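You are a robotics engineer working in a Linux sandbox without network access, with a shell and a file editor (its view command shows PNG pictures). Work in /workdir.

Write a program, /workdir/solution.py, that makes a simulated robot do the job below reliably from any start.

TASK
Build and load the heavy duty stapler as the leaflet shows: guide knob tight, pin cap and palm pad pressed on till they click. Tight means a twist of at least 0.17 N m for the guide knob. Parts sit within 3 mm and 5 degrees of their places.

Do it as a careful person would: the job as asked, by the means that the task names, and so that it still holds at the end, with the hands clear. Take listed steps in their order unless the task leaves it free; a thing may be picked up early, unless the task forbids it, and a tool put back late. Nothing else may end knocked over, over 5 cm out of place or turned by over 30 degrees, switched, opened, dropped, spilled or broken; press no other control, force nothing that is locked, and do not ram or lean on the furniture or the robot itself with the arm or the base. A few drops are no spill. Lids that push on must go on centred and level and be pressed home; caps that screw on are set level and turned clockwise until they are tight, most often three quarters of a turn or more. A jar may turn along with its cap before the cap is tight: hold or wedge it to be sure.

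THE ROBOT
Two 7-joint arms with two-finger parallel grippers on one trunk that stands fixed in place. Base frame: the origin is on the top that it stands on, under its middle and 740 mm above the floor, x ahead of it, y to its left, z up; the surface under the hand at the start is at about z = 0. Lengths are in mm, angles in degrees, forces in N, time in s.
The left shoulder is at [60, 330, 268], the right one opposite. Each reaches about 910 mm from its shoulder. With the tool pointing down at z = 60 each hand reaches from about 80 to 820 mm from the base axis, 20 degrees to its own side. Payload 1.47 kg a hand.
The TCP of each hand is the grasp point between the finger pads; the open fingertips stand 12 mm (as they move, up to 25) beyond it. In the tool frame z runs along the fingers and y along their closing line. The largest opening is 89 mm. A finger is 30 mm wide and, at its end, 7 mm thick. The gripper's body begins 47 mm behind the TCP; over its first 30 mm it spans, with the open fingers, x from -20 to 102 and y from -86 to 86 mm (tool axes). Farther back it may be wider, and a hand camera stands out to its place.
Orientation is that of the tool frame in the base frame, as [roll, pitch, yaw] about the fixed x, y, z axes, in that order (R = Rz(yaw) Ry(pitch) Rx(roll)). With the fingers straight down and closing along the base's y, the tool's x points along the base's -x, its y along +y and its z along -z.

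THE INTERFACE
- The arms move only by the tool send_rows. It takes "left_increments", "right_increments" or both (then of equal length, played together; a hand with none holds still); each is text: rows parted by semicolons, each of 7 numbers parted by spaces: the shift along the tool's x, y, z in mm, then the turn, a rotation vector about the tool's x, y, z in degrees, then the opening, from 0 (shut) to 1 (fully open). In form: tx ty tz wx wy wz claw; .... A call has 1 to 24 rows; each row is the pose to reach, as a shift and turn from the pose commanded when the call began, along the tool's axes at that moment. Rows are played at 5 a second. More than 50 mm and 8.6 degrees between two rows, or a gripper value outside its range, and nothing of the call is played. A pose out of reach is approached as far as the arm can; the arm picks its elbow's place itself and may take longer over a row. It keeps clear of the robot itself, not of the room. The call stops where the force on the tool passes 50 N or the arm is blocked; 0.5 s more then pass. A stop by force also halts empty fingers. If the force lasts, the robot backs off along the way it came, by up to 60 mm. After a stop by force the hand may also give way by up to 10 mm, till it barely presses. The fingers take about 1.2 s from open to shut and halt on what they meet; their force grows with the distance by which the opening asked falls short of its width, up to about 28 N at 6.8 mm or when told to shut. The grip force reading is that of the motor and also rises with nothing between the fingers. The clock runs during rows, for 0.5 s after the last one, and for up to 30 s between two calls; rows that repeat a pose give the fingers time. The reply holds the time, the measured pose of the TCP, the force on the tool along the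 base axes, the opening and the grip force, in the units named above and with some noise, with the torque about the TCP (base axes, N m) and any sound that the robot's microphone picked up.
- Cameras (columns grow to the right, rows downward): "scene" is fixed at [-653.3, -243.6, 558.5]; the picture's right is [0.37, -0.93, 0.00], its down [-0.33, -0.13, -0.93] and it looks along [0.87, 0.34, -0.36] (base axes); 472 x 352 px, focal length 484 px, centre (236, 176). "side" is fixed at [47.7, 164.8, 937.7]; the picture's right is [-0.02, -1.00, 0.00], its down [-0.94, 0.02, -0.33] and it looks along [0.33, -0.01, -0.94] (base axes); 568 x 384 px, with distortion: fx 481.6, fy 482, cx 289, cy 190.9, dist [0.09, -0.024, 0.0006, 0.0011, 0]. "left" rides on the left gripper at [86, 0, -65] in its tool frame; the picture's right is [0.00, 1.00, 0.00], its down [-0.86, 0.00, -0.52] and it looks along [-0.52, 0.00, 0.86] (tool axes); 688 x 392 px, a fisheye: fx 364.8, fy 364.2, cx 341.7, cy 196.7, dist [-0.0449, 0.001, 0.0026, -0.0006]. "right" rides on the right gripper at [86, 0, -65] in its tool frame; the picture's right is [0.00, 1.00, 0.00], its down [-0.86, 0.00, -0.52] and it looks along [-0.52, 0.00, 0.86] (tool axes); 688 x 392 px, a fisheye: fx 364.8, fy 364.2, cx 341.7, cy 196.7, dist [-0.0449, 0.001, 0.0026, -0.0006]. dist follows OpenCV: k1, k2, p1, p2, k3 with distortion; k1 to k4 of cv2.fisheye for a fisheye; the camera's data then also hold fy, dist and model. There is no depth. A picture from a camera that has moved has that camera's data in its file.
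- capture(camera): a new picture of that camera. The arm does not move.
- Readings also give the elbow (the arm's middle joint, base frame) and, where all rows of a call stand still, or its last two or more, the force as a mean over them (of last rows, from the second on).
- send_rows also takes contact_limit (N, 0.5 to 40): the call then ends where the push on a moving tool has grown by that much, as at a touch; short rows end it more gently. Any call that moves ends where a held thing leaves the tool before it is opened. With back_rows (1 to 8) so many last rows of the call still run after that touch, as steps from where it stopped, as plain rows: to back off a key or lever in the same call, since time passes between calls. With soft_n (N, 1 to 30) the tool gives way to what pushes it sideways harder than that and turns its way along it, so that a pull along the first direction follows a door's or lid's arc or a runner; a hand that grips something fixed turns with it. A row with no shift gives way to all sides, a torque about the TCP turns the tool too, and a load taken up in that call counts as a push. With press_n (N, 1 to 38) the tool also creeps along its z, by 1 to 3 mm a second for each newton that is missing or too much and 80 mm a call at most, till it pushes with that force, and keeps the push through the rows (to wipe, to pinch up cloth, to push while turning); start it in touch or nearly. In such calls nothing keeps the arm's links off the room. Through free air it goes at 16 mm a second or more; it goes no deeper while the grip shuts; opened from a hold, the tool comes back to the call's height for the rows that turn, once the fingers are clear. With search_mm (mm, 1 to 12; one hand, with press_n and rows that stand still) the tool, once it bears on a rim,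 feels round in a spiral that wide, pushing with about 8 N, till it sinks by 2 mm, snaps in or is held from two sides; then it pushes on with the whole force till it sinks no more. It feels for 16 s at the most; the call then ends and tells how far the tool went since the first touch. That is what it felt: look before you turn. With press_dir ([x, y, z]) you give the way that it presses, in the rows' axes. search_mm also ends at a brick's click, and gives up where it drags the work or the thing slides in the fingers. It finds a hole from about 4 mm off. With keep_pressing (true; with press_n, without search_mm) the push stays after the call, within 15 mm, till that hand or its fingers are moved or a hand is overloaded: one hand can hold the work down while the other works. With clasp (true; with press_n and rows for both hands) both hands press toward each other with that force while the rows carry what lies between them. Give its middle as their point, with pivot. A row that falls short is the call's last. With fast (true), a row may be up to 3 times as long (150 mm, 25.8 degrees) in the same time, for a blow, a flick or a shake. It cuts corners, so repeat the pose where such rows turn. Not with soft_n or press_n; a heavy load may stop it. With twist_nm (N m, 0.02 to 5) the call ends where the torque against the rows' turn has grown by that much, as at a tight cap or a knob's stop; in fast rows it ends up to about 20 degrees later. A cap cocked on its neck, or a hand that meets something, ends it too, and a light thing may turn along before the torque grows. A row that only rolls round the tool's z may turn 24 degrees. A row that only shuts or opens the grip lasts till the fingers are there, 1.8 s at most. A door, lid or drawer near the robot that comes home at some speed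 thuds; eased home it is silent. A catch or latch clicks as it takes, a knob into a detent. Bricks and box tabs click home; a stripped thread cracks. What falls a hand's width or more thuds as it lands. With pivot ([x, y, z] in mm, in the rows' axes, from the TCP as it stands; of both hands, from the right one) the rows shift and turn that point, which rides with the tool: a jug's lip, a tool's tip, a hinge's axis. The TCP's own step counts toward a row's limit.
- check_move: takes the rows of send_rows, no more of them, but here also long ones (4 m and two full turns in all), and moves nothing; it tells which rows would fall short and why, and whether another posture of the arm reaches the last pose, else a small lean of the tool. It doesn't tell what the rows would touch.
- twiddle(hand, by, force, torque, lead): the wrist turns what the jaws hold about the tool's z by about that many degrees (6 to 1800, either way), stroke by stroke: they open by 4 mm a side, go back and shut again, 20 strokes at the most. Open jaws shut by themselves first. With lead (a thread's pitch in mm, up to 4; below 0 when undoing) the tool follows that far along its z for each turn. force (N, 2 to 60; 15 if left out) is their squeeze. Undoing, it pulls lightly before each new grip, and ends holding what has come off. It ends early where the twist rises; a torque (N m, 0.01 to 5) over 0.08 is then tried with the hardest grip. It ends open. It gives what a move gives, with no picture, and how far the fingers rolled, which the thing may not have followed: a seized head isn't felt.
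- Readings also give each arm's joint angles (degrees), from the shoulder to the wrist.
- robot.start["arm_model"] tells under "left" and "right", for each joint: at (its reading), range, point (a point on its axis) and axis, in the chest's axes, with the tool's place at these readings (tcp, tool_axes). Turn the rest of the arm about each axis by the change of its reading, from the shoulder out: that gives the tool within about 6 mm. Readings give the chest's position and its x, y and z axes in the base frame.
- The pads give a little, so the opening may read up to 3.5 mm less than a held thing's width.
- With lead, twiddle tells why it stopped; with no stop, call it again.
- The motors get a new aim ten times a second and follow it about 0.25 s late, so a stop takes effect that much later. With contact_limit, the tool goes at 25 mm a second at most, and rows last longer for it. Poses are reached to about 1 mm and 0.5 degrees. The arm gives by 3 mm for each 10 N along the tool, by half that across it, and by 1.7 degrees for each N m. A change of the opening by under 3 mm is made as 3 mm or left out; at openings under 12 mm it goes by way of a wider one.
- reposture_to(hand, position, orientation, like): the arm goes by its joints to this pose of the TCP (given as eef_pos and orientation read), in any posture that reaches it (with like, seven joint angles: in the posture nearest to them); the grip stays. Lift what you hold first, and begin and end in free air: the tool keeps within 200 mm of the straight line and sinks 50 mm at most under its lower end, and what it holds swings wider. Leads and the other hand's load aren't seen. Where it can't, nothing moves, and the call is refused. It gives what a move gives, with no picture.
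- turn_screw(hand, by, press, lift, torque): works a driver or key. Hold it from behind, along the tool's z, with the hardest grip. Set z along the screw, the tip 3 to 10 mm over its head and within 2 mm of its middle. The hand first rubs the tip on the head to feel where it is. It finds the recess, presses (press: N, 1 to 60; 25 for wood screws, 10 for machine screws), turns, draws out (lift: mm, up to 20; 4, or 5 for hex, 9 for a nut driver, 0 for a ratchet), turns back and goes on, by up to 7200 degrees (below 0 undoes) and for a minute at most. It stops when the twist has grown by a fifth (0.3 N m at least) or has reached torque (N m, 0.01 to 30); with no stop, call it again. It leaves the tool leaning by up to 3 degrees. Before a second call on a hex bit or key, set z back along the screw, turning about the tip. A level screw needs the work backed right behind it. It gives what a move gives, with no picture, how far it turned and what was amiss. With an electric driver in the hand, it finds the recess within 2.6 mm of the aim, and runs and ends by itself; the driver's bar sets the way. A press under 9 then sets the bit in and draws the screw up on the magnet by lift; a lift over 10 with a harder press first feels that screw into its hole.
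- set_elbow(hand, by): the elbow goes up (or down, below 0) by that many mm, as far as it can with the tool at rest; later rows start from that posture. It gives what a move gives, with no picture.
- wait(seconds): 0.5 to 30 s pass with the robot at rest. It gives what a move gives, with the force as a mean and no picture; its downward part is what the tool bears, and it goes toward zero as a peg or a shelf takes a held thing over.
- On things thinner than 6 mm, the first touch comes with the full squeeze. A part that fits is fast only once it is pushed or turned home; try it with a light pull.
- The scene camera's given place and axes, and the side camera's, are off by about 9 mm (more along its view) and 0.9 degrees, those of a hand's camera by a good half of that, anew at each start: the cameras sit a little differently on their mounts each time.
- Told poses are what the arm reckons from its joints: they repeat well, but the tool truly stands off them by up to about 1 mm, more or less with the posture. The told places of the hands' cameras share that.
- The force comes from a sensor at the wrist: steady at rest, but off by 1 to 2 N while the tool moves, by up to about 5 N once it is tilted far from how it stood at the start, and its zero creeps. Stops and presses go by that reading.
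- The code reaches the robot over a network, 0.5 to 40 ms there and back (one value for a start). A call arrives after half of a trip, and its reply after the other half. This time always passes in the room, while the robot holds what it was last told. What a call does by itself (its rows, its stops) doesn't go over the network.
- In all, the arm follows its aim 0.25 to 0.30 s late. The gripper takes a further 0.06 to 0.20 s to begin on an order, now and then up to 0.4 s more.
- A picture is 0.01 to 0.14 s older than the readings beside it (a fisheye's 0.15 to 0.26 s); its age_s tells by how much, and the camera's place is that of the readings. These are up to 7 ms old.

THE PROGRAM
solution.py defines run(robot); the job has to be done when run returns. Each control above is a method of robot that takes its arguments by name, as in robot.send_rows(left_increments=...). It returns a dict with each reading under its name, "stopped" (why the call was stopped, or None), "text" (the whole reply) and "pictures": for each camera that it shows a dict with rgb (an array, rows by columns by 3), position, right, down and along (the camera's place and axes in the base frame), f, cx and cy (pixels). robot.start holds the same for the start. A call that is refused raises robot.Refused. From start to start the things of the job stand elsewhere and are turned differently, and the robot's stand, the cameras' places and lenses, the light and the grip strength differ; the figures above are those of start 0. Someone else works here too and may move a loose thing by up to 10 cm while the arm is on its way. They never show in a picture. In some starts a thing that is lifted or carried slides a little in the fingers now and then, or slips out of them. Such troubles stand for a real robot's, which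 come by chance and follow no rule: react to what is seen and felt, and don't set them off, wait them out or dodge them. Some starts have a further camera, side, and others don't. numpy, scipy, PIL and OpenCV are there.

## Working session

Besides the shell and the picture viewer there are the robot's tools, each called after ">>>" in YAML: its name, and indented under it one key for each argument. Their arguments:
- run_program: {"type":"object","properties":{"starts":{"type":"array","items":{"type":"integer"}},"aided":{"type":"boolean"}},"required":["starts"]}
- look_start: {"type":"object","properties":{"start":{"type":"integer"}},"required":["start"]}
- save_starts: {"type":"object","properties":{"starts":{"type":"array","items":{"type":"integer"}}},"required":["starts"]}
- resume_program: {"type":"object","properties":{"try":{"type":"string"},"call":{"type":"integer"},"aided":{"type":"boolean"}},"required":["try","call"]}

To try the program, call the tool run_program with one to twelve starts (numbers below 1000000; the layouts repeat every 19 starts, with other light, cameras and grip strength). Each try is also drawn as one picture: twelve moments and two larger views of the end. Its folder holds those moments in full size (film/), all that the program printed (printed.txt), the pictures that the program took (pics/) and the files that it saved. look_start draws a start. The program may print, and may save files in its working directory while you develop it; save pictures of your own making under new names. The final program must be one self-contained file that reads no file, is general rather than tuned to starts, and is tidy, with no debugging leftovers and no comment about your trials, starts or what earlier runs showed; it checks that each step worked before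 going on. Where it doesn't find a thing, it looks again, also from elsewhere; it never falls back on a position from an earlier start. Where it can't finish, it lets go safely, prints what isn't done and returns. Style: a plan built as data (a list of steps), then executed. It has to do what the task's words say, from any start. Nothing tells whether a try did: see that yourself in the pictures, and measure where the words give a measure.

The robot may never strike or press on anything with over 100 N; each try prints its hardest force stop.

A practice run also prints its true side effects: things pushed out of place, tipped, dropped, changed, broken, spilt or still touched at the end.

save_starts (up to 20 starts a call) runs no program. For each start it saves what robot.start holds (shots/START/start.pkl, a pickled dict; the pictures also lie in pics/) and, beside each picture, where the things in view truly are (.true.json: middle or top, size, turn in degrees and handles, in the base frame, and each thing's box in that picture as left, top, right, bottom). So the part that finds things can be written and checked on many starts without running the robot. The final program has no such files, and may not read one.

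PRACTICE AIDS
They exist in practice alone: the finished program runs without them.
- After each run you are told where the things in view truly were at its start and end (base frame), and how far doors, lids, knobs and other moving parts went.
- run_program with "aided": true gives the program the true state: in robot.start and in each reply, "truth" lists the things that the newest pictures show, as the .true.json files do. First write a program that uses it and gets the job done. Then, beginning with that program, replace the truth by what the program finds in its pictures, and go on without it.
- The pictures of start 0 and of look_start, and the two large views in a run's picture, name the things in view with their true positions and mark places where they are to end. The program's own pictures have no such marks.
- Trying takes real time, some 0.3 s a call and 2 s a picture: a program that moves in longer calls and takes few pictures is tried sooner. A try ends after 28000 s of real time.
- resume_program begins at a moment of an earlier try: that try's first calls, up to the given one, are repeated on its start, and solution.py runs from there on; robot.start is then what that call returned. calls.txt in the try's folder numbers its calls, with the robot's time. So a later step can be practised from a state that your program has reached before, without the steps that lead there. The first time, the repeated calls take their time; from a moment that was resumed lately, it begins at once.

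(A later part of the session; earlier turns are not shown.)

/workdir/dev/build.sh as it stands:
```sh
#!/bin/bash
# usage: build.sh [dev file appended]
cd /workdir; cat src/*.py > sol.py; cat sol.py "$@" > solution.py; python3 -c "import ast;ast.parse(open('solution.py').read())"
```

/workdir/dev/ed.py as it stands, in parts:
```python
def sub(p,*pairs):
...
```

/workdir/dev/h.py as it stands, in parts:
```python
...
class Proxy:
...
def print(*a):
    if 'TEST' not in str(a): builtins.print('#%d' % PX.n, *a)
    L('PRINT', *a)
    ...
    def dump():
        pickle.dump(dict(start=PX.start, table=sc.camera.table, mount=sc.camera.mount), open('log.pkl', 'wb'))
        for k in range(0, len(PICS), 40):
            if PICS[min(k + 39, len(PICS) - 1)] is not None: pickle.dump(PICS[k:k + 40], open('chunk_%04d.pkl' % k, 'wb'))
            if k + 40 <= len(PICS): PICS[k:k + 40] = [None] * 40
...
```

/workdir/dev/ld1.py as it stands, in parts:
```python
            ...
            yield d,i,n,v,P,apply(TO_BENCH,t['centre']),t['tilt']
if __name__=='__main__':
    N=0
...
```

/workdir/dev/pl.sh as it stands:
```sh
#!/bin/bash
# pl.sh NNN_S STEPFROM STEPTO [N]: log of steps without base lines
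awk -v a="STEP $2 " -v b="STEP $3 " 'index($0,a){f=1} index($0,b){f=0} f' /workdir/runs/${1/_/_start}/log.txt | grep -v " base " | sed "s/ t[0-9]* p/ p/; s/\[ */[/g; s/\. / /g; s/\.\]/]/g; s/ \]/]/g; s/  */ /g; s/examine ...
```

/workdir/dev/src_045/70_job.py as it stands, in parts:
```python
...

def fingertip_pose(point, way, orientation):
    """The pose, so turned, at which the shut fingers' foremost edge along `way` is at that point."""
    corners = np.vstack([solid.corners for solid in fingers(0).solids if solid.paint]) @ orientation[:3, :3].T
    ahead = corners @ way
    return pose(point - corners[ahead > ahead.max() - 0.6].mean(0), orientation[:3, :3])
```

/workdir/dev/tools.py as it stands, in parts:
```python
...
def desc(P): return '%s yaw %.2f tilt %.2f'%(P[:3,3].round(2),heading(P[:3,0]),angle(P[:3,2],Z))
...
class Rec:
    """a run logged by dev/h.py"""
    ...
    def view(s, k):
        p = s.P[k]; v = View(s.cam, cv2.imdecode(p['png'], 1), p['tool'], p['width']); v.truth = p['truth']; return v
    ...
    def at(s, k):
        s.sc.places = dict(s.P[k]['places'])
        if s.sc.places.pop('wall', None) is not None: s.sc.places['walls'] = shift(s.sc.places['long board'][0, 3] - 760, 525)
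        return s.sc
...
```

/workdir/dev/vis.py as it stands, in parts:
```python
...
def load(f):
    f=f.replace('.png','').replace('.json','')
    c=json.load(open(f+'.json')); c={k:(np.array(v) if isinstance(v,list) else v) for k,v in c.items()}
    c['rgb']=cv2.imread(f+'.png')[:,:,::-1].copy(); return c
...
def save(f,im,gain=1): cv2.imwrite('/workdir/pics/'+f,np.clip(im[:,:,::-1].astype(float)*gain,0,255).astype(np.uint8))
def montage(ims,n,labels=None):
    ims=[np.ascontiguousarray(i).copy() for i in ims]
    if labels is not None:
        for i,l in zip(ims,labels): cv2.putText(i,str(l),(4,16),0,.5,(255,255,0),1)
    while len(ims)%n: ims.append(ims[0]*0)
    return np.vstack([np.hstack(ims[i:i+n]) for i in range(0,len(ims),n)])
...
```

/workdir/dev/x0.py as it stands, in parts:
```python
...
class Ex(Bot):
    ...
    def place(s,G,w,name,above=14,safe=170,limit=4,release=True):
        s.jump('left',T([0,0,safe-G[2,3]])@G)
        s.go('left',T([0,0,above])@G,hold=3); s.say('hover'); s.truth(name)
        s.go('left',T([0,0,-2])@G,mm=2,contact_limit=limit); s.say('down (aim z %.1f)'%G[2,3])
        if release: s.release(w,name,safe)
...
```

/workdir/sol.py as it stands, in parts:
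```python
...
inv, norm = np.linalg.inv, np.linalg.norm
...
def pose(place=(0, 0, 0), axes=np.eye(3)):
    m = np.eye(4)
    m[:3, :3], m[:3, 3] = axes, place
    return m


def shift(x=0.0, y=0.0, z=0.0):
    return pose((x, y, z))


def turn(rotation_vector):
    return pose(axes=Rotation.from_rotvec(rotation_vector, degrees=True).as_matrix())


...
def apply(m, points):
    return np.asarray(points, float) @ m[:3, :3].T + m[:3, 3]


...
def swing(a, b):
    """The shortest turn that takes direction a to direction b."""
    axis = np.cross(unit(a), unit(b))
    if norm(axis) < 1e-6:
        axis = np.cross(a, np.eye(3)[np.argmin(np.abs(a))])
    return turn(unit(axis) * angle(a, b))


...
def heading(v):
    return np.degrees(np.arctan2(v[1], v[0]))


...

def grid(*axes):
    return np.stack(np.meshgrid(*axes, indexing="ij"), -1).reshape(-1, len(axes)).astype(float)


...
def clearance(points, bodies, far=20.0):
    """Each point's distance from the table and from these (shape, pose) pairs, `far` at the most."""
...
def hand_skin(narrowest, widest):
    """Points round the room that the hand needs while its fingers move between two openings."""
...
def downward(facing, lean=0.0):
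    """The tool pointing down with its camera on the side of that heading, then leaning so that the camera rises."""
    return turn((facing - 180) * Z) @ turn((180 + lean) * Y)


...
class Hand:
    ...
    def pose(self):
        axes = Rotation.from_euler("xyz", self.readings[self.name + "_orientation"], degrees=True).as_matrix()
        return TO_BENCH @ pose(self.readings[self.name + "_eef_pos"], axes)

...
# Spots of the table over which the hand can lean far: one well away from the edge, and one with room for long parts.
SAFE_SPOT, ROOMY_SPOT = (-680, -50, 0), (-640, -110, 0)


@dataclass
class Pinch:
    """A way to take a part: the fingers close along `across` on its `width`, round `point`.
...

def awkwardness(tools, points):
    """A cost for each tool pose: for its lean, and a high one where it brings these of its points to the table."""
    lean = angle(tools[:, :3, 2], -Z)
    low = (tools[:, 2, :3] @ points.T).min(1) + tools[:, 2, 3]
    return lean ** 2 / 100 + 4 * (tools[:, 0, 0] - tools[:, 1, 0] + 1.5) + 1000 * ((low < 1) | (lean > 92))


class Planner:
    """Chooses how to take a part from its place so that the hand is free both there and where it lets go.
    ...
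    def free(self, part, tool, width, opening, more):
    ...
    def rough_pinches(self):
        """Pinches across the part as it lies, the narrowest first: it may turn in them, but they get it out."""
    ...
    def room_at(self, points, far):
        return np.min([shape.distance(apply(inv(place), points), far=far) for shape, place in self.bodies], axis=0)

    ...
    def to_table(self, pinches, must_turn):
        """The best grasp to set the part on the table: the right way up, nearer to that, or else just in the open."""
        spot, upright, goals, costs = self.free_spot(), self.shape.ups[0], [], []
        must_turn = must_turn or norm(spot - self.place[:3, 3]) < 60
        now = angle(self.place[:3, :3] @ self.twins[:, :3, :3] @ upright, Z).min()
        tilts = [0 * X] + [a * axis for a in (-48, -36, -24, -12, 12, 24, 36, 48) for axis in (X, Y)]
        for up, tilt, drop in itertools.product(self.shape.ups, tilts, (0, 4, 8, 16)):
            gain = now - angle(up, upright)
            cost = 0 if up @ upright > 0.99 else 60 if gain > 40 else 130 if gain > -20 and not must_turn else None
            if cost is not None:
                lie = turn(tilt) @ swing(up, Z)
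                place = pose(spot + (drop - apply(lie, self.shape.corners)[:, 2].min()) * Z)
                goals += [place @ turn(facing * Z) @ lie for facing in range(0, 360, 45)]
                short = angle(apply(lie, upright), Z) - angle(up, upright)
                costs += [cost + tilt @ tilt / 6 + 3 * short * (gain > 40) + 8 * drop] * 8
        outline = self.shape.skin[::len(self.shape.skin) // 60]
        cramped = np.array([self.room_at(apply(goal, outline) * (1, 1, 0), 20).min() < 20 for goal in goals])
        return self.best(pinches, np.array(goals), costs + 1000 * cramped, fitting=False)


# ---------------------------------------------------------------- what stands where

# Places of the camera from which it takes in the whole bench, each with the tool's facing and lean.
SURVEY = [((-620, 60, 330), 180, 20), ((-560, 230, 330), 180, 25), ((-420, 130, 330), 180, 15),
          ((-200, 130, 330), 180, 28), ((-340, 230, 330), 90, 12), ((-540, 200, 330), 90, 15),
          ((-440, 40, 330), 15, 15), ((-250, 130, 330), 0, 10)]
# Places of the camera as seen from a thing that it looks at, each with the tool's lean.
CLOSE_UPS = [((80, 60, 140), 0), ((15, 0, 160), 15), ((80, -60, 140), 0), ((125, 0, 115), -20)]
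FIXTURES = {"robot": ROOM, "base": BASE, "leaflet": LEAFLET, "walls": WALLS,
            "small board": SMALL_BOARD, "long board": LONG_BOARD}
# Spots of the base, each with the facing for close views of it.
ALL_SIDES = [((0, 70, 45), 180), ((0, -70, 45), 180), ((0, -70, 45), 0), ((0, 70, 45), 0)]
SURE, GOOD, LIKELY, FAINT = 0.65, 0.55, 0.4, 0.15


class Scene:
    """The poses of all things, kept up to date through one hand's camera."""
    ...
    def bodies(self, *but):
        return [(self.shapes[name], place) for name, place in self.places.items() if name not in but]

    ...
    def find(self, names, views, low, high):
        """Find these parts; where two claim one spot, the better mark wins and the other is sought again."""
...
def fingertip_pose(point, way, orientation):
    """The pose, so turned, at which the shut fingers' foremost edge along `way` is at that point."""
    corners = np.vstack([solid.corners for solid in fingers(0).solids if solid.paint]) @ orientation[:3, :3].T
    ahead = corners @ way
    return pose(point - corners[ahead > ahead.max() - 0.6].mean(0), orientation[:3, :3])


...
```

```bash
cd /workdir; rm -rf runs/*/pics; grep -c "TEST drop" runs/046*/log.txt | cut -d: -f2 | tr '\n' ' '; dev/pl.sh 046_4564 4 5 14; dev/pl.sh 046_9418 0 1 30; dev/pl.sh 046_4500 10 11 14; dev/pl.sh 046_7287 9 10 18; dev/pl.sh 046_4707 8 9 32 | grep -v "strip\|pusher\|magaz"
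```

```text
3 3 2 2 2 2 3 2 4 4 4 4 #831 p116 STEP 4 magazine
#864 p122 ex magazine 1.05 [58 85 1] [-207.8 135.7 29.4] err[0.1 -0 -0.6] 
#864 p122 grasp c11 w22/36 f90 l-10>f95 l-10
#876 p123 heard thud
#877 p123 PRINT magazine: TEST drop at [41 11.3 123] w0
#908 p130 survey missing []
#937 p136 ex magazine 0.58 [34 63 13] [-177.3 137.1 22.6] err[-2 -0.1 -2.4] tilt 180/121 
#1007 p148 ex return spring 1.20 [68 11 0] [-309.9 56.3 36.1] err[-0.2 -0.3 0.1] HOME [-0.6 0.5 0.1] 0.2
#1038 p154 ex magazine 0.59 [35 61 12] [-177.5 137.4 23] err[-2.2 0.2 -2] tilt 180/121 
#1038 p154 grasp None
#1038 p154 grasp None
#1038 p154 grasp None
#1038 p154 PRINT magazine: there is no room to take it
#1067 p161 survey missing []
#1 p0 STEP 0 anvil
#68 p16 survey missing []
#85 p19 ex anvil 1.26 [91 91 17] [-687 34.8 4.7] err[0.3 -0.6 -0.3] 
#85 p19 grasp c2 w26/40 f133 l0>f182 l0
#98 p20 PRINT anvil: TEST drop at [-82.6 -85 79.5] w0
#128 p27 survey missing ['anvil']
#178 p39 comb [-359.9 270.5 80.5]
#191 p42 ex anvil 0.64 [39 0 0] [-369 267.9 66.2] err[101.2 209.2 40.2] tilt 22/90 
#258 p57 ex anvil 0.62 [35 0 0] [-369.4 267.7 65.3] err[100.8 209 39.3] tilt 22/90 
#258 p57 grasp None
#258 p57 grasp None
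#258 p57 grasp None
#258 p57 PRINT anvil: there is no room to take it
#291 p65 survey missing []
#305 p68 ex anvil 1.15 [68 0 0] [-219 129.9 29.8] err[251.2 71.2 3.8] tilt 90/90 
#373 p83 ex anvil 1.20 [74 0 1] [-220.5 129 34.7] err[249.7 70.3 8.7] tilt 114/90 
#373 p83 grasp None
#373 p83 grasp c157 w36/50 f180 l-14>f135 l10
#379 p84 PRINT anvil: the fingers did not close on it
#400 p87 ex anvil 1.15 [71 0 0] [-220.7 130 34.5] err[249.5 71.3 8.5] tilt 115/90 
#468 p102 ex anvil 1.16 [69 0 0] [-221.6 130.3 36.3] err[248.6 71.6 10.3] tilt 115/90 
#468 p102 grasp None
#468 p102 grasp c153 w36/50 f0 l15>f135 l-10
#475 p103 PRINT anvil: it is no longer where it was
#507 p110 survey missing []
#524 p113 ex anvil 1.13 [70 0 0] [-222.3 130.7 37] err[247.9 72 11] tilt 113/90 
#595 p128 ex anvil 1.19 [74 0 0] [-220.7 129.7 36] err[249.5 71 10] tilt 102/90 
#595 p128 grasp None
#595 p128 grasp c139 w36/50 f180 l-32>f269 l58
#599 p129 PRINT anvil: it is no longer where it was
#1100 p162 STEP 10 pin cap
#1115 p165 ex pin cap 1.12 [71 77 0] [-447.6 156.6 15.5] err[-0 0.3 -0.5] 
#1115 p165 grasp c47 w20/34 f91 l40>f171 l-51
#1129 p166 PRINT pin cap: TEST drop at [-48.3 143.4 103.5] w0
#1160 p173 survey missing []
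#1177 p176 ex pin cap 0.55 [24 79 17] [-291.3 292.8 8.3] err[0 0.1 -1.7] tilt 0/88 
#1233 p188 ex hinge pin 0.70 [48 7 2] [-332.1 264.9 67.9] err[0.3 0.4 -0.1] tilt 90/90 HOME [0.6 -0 -0.3] 0.2
#1251 p191 ex pin cap 0.59 [28 77 16] [-291.3 292.6 8.1] err[0 -0.1 -1.9] tilt 0/88 
#1251 p191 grasp None
#1251 p191 grasp None
#1251 p191 grasp None
#1251 p191 PRINT pin cap: there is no room to take it
#1280 p198 survey missing []
#1296 p201 ex pin cap 0.97 [69 75 20] [-290.9 292.5 10] err[0.4 -0.2 -0] tilt 90/88 
#1684 p269 STEP 9 hinge pin
#1696 p272 ex hinge pin 0.93 [49 65 0] [-506.4 35.5 24.6] err[-0.2 0.2 0.6] tilt 90/90 
#1696 p272 grasp c5 w18/32 f179 l8>f177 l10
#1706 p273 PRINT hinge pin: TEST drop at [-164.5 -87.2 131.9] w0
#1739 p281 survey missing []
#1752 p284 ex hinge pin 0.70 [31 77 0] [-278.2 -104.1 6.8] err[-0.3 -0.2 -0.2] tilt 84/95 
#1808 p296 ex lever 1.10 [64 81 0] [-328.2 145.4 88.8] err[0.6 0.4 -0.2] HOME [0.7 0.6 -0.3] 0.1
#1822 p299 ex hinge pin 0.71 [32 77 1] [-278.3 -104.4 6.7] err[-0.4 -0.5 -0.3] tilt 84/95 
#1822 p299 grasp None
#1822 p299 grasp None
#1822 p299 grasp None
#1822 p299 PRINT hinge pin: there is no room to take it
#1851 p306 survey missing []
#1864 p309 ex hinge pin 0.70 [30 78 0] [-278.4 -103.9 6.8] err[-0.5 0 -0.2] tilt 84/95 
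#1920 p321 ex lever 1.11 [65 82 0] [-328.3 145.2 88.8] err[0.5 0.3 -0.2] HOME [0.7 0.5 -0.2] 0.1
#1934 p324 ex hinge pin 0.70 [30 78 0] [-278.3 -104.3 6.5] err[-0.4 -0.4 -0.5] tilt 84/95 
#1934 p324 grasp None
#1934 p324 grasp c51 w18/25 f37 l-34>f135 l-34
#926 p128 STEP 8 lever
#1022 p146 ex lever 1.16 [70 72 0] [-144.8 133 47.6] err[0.2 0.8 -0.4] 
#1022 p146 grasp c3 w33/47 f90 l0>f96 l0
#1034 p147 heard thud
#1035 p147 PRINT lever: TEST drop at [143.7 -9.2 157.4] w0
#1068 p155 survey missing []
#1097 p161 ex lever 0.81 [60 75 0] [-45.3 128.3 17] err[-0.1 -0.3 -0] tilt 172/173 
#1261 p191 ex lever 0.82 [62 75 0] [-45.3 128.4 17] err[-0 -0.3 0] tilt 172/173 
#1261 p191 grasp None
#1261 p191 grasp c133 w33/47 f79 l2>f135 l4
#1262 p191 PRINT lever: there is no free way for the hand
#1292 p198 survey missing []
#1322 p204 ex lever 0.78 [63 78 0] [-45.2 128.3 16.8] err[0.1 -0.4 -0.2] tilt 172/173 
```

```bash
cd /workdir && dev/py <<E
ims=[]
for d,n in (('046_4564','magazine'),('046_9418','anvil'),('046_4500','pin cap'),('046_7287','hinge pin'),('046_4707','lever')):
    R=Rec(d); ks=[k for k in R.find(n,'planner') if 'close_views' in R.P[k]['by']]; print(d,ks[-6:])
    ims+=[cv2.resize(R.view(k).rgb,(516,294),interpolation=cv2.INTER_AREA) for k in (ks[-3],ks[-1])]
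save('a.png',montage(ims,2))
E
```

```text
046_4564 [290, 291, 292, 293, 294, 295]
046_9418 [144, 145, 146, 170, 171, 172]
046_4500 [275, 276, 277, 300, 301, 302]
046_7287 [382, 383, 384, 408, 409, 410]
046_4707 [387, 388, 389, 390, 391, 392]
```

View /workdir/pics/a.png

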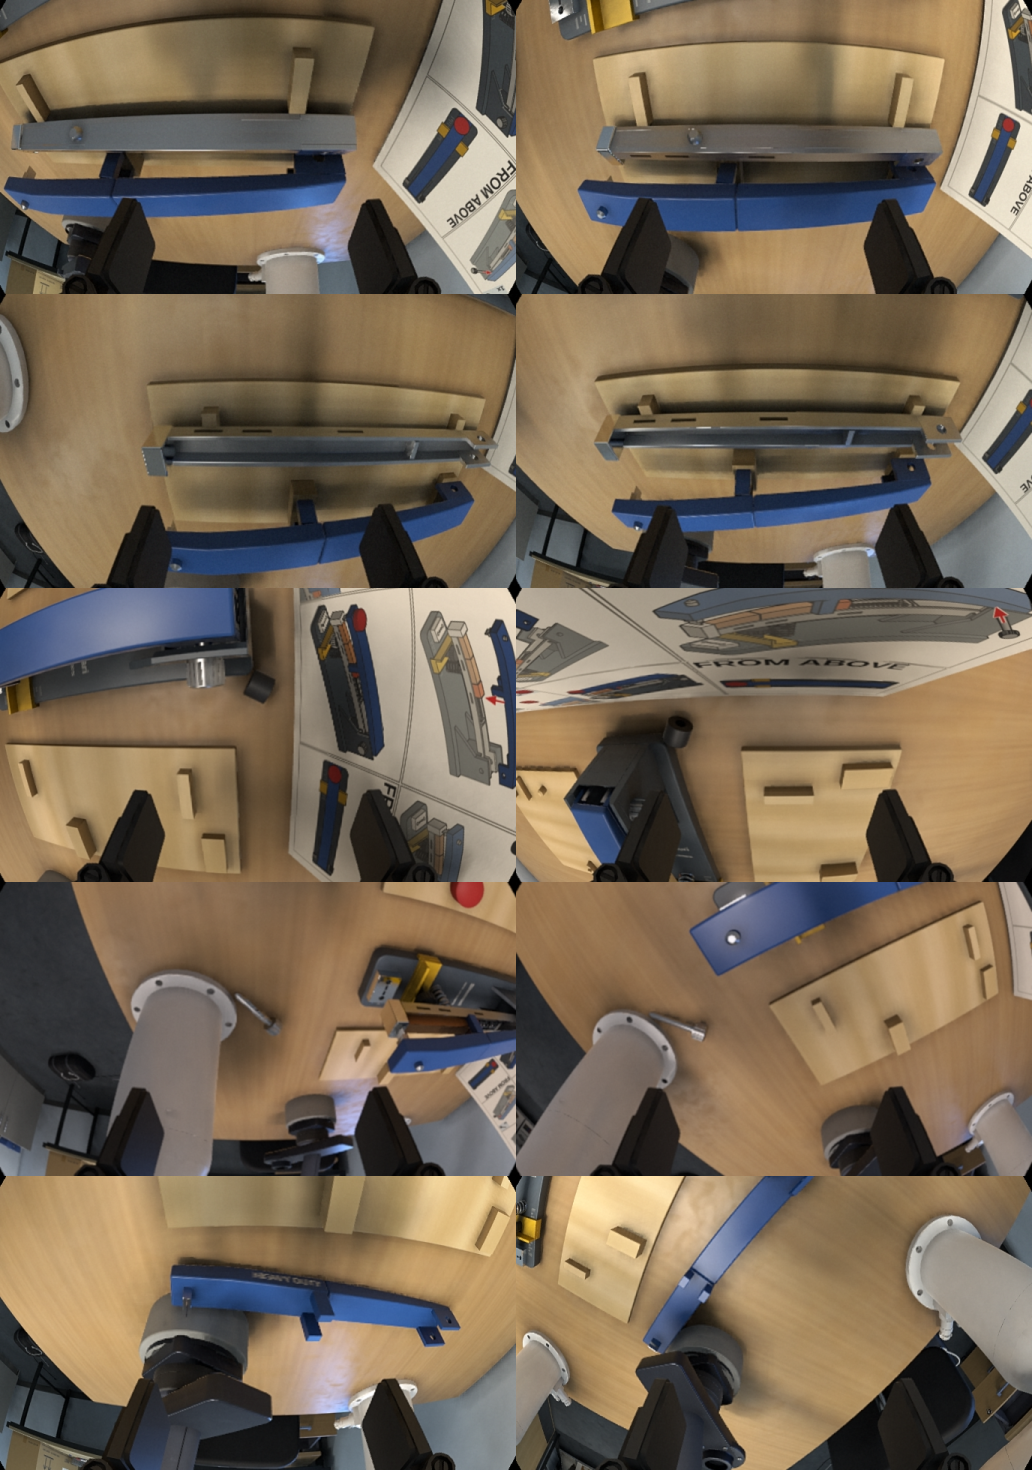

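```bash
cd /workdir && cat > dev/g7.py <<'E'
# Monte Carlo: fallen part round the base; is there a grasp?  g7.py NAME PIC N SEED
from tools import *
def cases(name,k,N,seed,run='046_4500'):
    R=Rec(run); sc=R.at(k); rng=np.random.default_rng(seed); st=STEP[name]; B=sc.places['base']; bodies=sc.bodies(name); out=[]
    while len(out)<N:
        up=st.shape.ups[1] if rng.random()<.6 else st.shape.ups[rng.integers(len(st.shape.ups))]; lie=turn(rng.uniform(0,360)*Z)@swing(up,Z)
        xy=apply(B,(rng.uniform(-85,85),rng.uniform(*( (60,185) if name=='pin cap' else (-170,170))),0))*(1,1,0)
        for fl in (0,8,18):
            P=pose(xy+(fl+.05-apply(lie,st.shape.corners)[:,2].min())*Z)@lie
            if clearance(apply(P,st.shape.skin)+.7*Z,bodies).min()>0:
                if fl==0 or clearance((xy+(fl+1)*Z)[None],bodies)[0]<2: out.append(P)
                break
    return R,sc,st,bodies,out
if __name__=='__main__':
    name=sys.argv[1]; R,sc,st,bodies,Ps=cases(name,*map(int,sys.argv[2:5])); bad=[]
    for P in Ps:
        pl=Planner(R.hand.arm,st.shape,P,bodies,[])
        g=pl.to_table(pl.rough_pinches(),False) or pl.to_table(st.pinches,False)
        if not g: bad.append(P)
    print(name,len(bad),'of',len(Ps),[tuple(apply(inv(sc.places['base']),P[:3,3]).round().astype(int).tolist()) for P in bad])
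    pickle.dump((int(sys.argv[2]),bad),open('/tmp/bad_%s.pkl'%name.replace(' ','_'),'wb'))
E
grep STEP runs/046_start4500/log.txt | tr '\n' ';'; cd dev; export OMP_NUM_THREADS=1 OPENBLAS_NUM_THREADS=1; (timeout 550 python3 g7.py "pin cap" 164 50 1 &  (timeout 270 python3 g7.py "hinge pin" 156 25 1; timeout 270 python3 g7.py "rear strip" 118 25 1) ; wait)
```

```text
#1 t2 p0 STEP 0 anvil;#164 t247 p34 STEP 1 paper guide;#215 t322 p42 STEP 2 guide knob;#460 t674 p50 STEP 3 return spring;#514 t748 p59 STEP 4 magazine;#599 t876 p73 STEP 5 front strip;#647 t963 p81 STEP 6 rear strip;#700 t1040 p89 STEP 7 pusher;#754 t1125 p97 STEP 8 lever;#894 t1357 p123 STEP 9 hinge pin;#1100 t1702 p162 STEP 10 pin cap;#1801 t2819 p303 STEP 11 palm pad;pin cap 6 of 50 [(21, 157, 10), (-49, 164, 10), (47, 159, 10), (-40, 166, 10), (-37, 163, 10), (-38, 149, 8)]
```

```bash
cd /workdir && cat > dev/g8.py <<'E'
from tools import *
name=sys.argv[1]; k,bad=pickle.load(open('/tmp/bad_%s.pkl'%name.replace(' ','_'),'rb')); R=Rec('046_4500'); st=STEP[name]
if name=='pin cap': bad.append(R.P[203]['places'][name])
sc=R.at(k); bodies=sc.bodies(name); B=sc.places['base']
def allrough(self):
    ways = np.array([apply(turn(a * Z), X) for a in range(0, 180, 10)]) @ self.place[:3, :3]
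    spans = ways @ self.shape.corners.T
    widths, middles = np.ptp(spans, axis=1), (spans.min(1) + spans.max(1)) / 2
    return [Pinch(middles[k] * ways[k], ways[k], round(widths[k]), (4, 0, -3), lean=70, ahead=-self.place[2, :3], rough=True) for k in np.argsort(widths) if widths[k] < 75]
def shove(self):
    skin = apply(self.place, self.shape.skin); centre=self.place[:3,3]; foot = np.r_[centre[:2], skin[:, 2].min() + 4]
    ways = [turn(a * Z)[:3, 0] for a in range(0, 360, 20)]
    ways = [w for w in ways if clearance(np.vstack([skin[::3] + d * w + 1.5*Z for d in range(10, 51, 10)]), self.bodies).min() > 0]
    tall=lambda p: self.room_at(np.array([p+40*Z]),90)[0]
    ways=sorted([w for w in ways if tall(centre+45*w)>tall(centre)+5],key=lambda w:-tall(centre+45*w))
    pts=hand_skin(0,0)
    for lean in (0,20,35,50,65):
      for az in range(0,360,30) if lean else [0]:
        for f in range(0,360,45):
          o=turn(lean*turn(az*Z)[:3,0])@downward(f); tool=fingertip_pose(foot,-Z,o); P=apply(tool,pts)
          for w in ways:
            back=next(b for b in range(0,200,3) if clearance(P-b*w+0,[(self.shape,self.place)],1.).min()>=1 or b>190)
            if all(clearance(P+(d-back)*w,self.bodies,1.).min()>=1 for d in (0,20,45)) and self.free(self.place,pose(-back*w)@tool,0,0,()): return lean,az,f,round(heading(w)),back
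for P in bad:
    pl=Planner(R.hand.arm,st.shape,P,bodies,[]); t=time.time()
    r=(lambda g:g and round(g.cost))(pl.to_table(allrough(pl),False)) if sys.argv[2]=='r' else shove(pl)
    print(sys.argv[2],apply(inv(B),P[:3,3]).round(),r,'%.0fs'%(time.time()-t),flush=True)
E
cd dev; export OMP_NUM_THREADS=1 OPENBLAS_NUM_THREADS=1; (timeout 550 python3 g8.py "pin cap" r &  timeout 550 python3 g8.py "pin cap" s ; wait)
```

```text
s [ 21. 157.  10.] None 3s
s [-49. 164.  10.] None 6s
s [ 47. 159.  10.] None 6s
s [-40. 166.  10.] None 4s
s [-37. 163.  10.] None 6s
s [-38. 149.   8.] None 6s
s [ 45. 144.  10.] None 4s
r [ 21. 157.  10.] None 48s
r [-49. 164.  10.] None 43s
r [ 47. 159.  10.] 279 30s
r [-40. 166.  10.] None 46s
r [-37. 163.  10.] None 45s
r [-38. 149.   8.] None 44s
r [ 45. 144.  10.] None 49s
```

```bash
cd /workdir/dev; sed -i 's/skin\[:, 2\].min() + 4\]/centre[2] - 1]/; s/if tall(centre+45\*w)>tall(centre)+5\]/if tall(centre+45*w)>tall(centre)+3]; print(len(ways),end=" "); ways=sorted(ways/; s/ways=sorted(\[w for w in ways if tall/ways=[w for w in ways if tall/' g8.py; grep -n "tall(" g8.py | cut -c1-200; export OMP_NUM_THREADS=1 OPENBLAS_NUM_THREADS=1; timeout 550 python3 g8.py "pin cap" s; ./py <<E
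R=Rec('046_4500'); sc=R.at(164); B=sc.places['base']; print(desc(B),desc(inv(B)@sc.places['leaflet']@shift(y=-95)), desc(inv(B)@sc.places['small board']))
for d in sorted(glob.glob('/workdir/runs/04[56]_*')):
    P=pickle.load(open(d+'/chunk_0000.pkl','rb'))[20]['places']; L=inv(P['leaflet']@shift(y=-95))@P['base']; print(round(-apply(L,(0,140,0))[1]),end=' ')
E
```

```text
15:    ways=[w for w in ways if tall(centre+45*w)>tall(centre)+3]; print(len(ways),end=" "); ways=sorted(ways,key=lambda w:-tall(centre+45*w))
2 s [ 21. 157.  10.] None 3s
4 s [-49. 164.  10.] None 5s
4 s [ 47. 159.  10.] None 5s
3 s [-40. 166.  10.] None 4s
4 s [-37. 163.  10.] None 5s
4 s [-38. 149.   8.] None 6s
3 s [ 45. 144.  10.] None 4s
[-327.75  146.78   -0.16] yaw 3.09 tilt 0.05 [-15.02 174.46   0.01] yaw -2.49 tilt 0.05 [-187.73  -13.42    0.1 ] yaw 1.37 tilt 0.05
34 33 37 41 41 36 44 42 38 35 50 35 33 40 50 35 32 26 30 32 35 34 24 
```

```bash
cd /workdir/dev && python3 - <<'E'
from ed import sub
s=open('/workdir/src/70_job.py').read(); i=s.index('\n\ndef fingertip_pose'); f=s[i:]; open('/workdir/src/70_job.py','w').write(s[:i])
sub('50',('''

def awkwardness''',f+'''

def awkwardness'''),
('''costs + 1000 * cramped, fitting=False)
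''','''costs + 1000 * cramped, fitting=False)

    def to_rake(self):
        """A pose of the shut fingertips on the part's top and a shift by which they draw it into the open, or None."""
        skin = apply(self.place, self.shape.skin)
        top = skin[np.argmax(skin[:, 2] - 0.3 * norm((skin - self.place[:3, 3])[:, :2], axis=1))]
        pulls = [RAKE * turn(a * Z)[:3, 0] for a in range(0, 360, 15)]
        pulls = [pull for pull in pulls
                 if clearance(swept(skin, pull) + 2.5 * Z + 0.05 * pull, self.bodies).min() > 0]
        pulls.sort(key=lambda pull: -self.room_at(top + pull + np.outer((-5, 40), Z), 90).sum())
        for pull, lean, side, facing in itertools.product(pulls[:4], range(0, 61, 15), (0, 30, -30, 60, -60),
                                                          (0, 180, 90, 270)):
            aim = turn((heading(pull) + side) * Z)
            tool = fingertip_pose(top + 4 * Z, -Z, aim @ turn(lean * Y) @ downward(facing))
            if (self.free(self.place, tool, 0, 0, ())
                    and self.free(pose(pull) @ self.place, pose(pull - 8 * Z) @ tool, 0, 0, ())):
                return tool, pull
        return None
'''),
('''ROOMY_SPOT = (-680, -50, 0), (-640, -110, 0)
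''','''ROOMY_SPOT = (-680, -50, 0), (-640, -110, 0)
RAKE = 40.0
'''))
sub('50',('self.free(pose(pull) @ self.place, pose(pull - 8','self.free(shift(z=-99) @ self.place, pose(pull - 8'))
sub('10',('''def grid(''','''def swept(points, way):
    """Points of the room that these pass through when they are shifted."""
    return np.vstack([points + share * way for share in np.linspace(0, 1, int(norm(way) / 5) + 2)])


def grid('''))
E
cd ..; bash dev/build.sh; dev/py <<E
name='pin cap'; k,bad=pickle.load(open('/tmp/bad_pin_cap.pkl','rb')); R=Rec('046_4500'); st=STEP[name]; bad.append(R.P[203]['places'][name])
sc=R.at(k); bodies=sc.bodies(name); B=sc.places['base']
def show(R,pl,tag):
    t=time.time(); r=pl.to_rake(); print(tag,r and (r[1].round(),'axis',r[0][:3,2].round(2),'cam',r[0][:3,0].round(2)),'%.0fs'%(time.time()-t))
for P in bad: show(R,Planner(R.hand.arm,st.shape,P,bodies,[]),apply(inv(B),P[:3,3]).round())
for d,n,k in (('046_4564','magazine',290),('046_7287','hinge pin',408),('046_4707','lever',387)):
    R=Rec(d); sc=R.at(k); show(R,Planner(R.hand.arm,STEP[n].shape,sc.places[n],sc.bodies(n),[]),n)
E
```

```text
[ 21. 157.  10.] None 1s
[-49. 164.  10.] (array([-35., -20.,   0.]), 'axis', array([ 0., -0., -1.]), 'cam', array([-0.87,  0.5 , -0.  ])) 0s
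[ 47. 159.  10.] (array([ 39., -10.,   0.]), 'axis', array([-0.18,  0.18, -0.97]), 'cam', array([ 0.71,  0.71, -0.  ])) 0s
[-40. 166.  10.] (array([-28., -28.,   0.]), 'axis', array([-0.,  0., -1.]), 'cam', array([ 0.97, -0.26, -0.  ])) 0s
[-37. 163.  10.] (array([-35., -20.,   0.]), 'axis', array([ 0., -0., -1.]), 'cam', array([-0.87,  0.5 , -0.  ])) 0s
[-38. 149.   8.] (array([-39., -10.,   0.]), 'axis', array([ 0.48, -0.13, -0.87]), 'cam', array([-0.26, -0.97,  0.  ])) 0s
[ 45. 144.  10.] (array([39., 10.,  0.]), 'axis', array([-0.48, -0.13, -0.87]), 'cam', array([ 0.26, -0.97,  0.  ])) 0s
magazine (array([-39., -10.,   0.]), 'axis', array([ 0.68,  0.18, -0.71]), 'cam', array([ 0.26, -0.97,  0.  ])) 1s
hinge pin None 0s
lever None 0s
```

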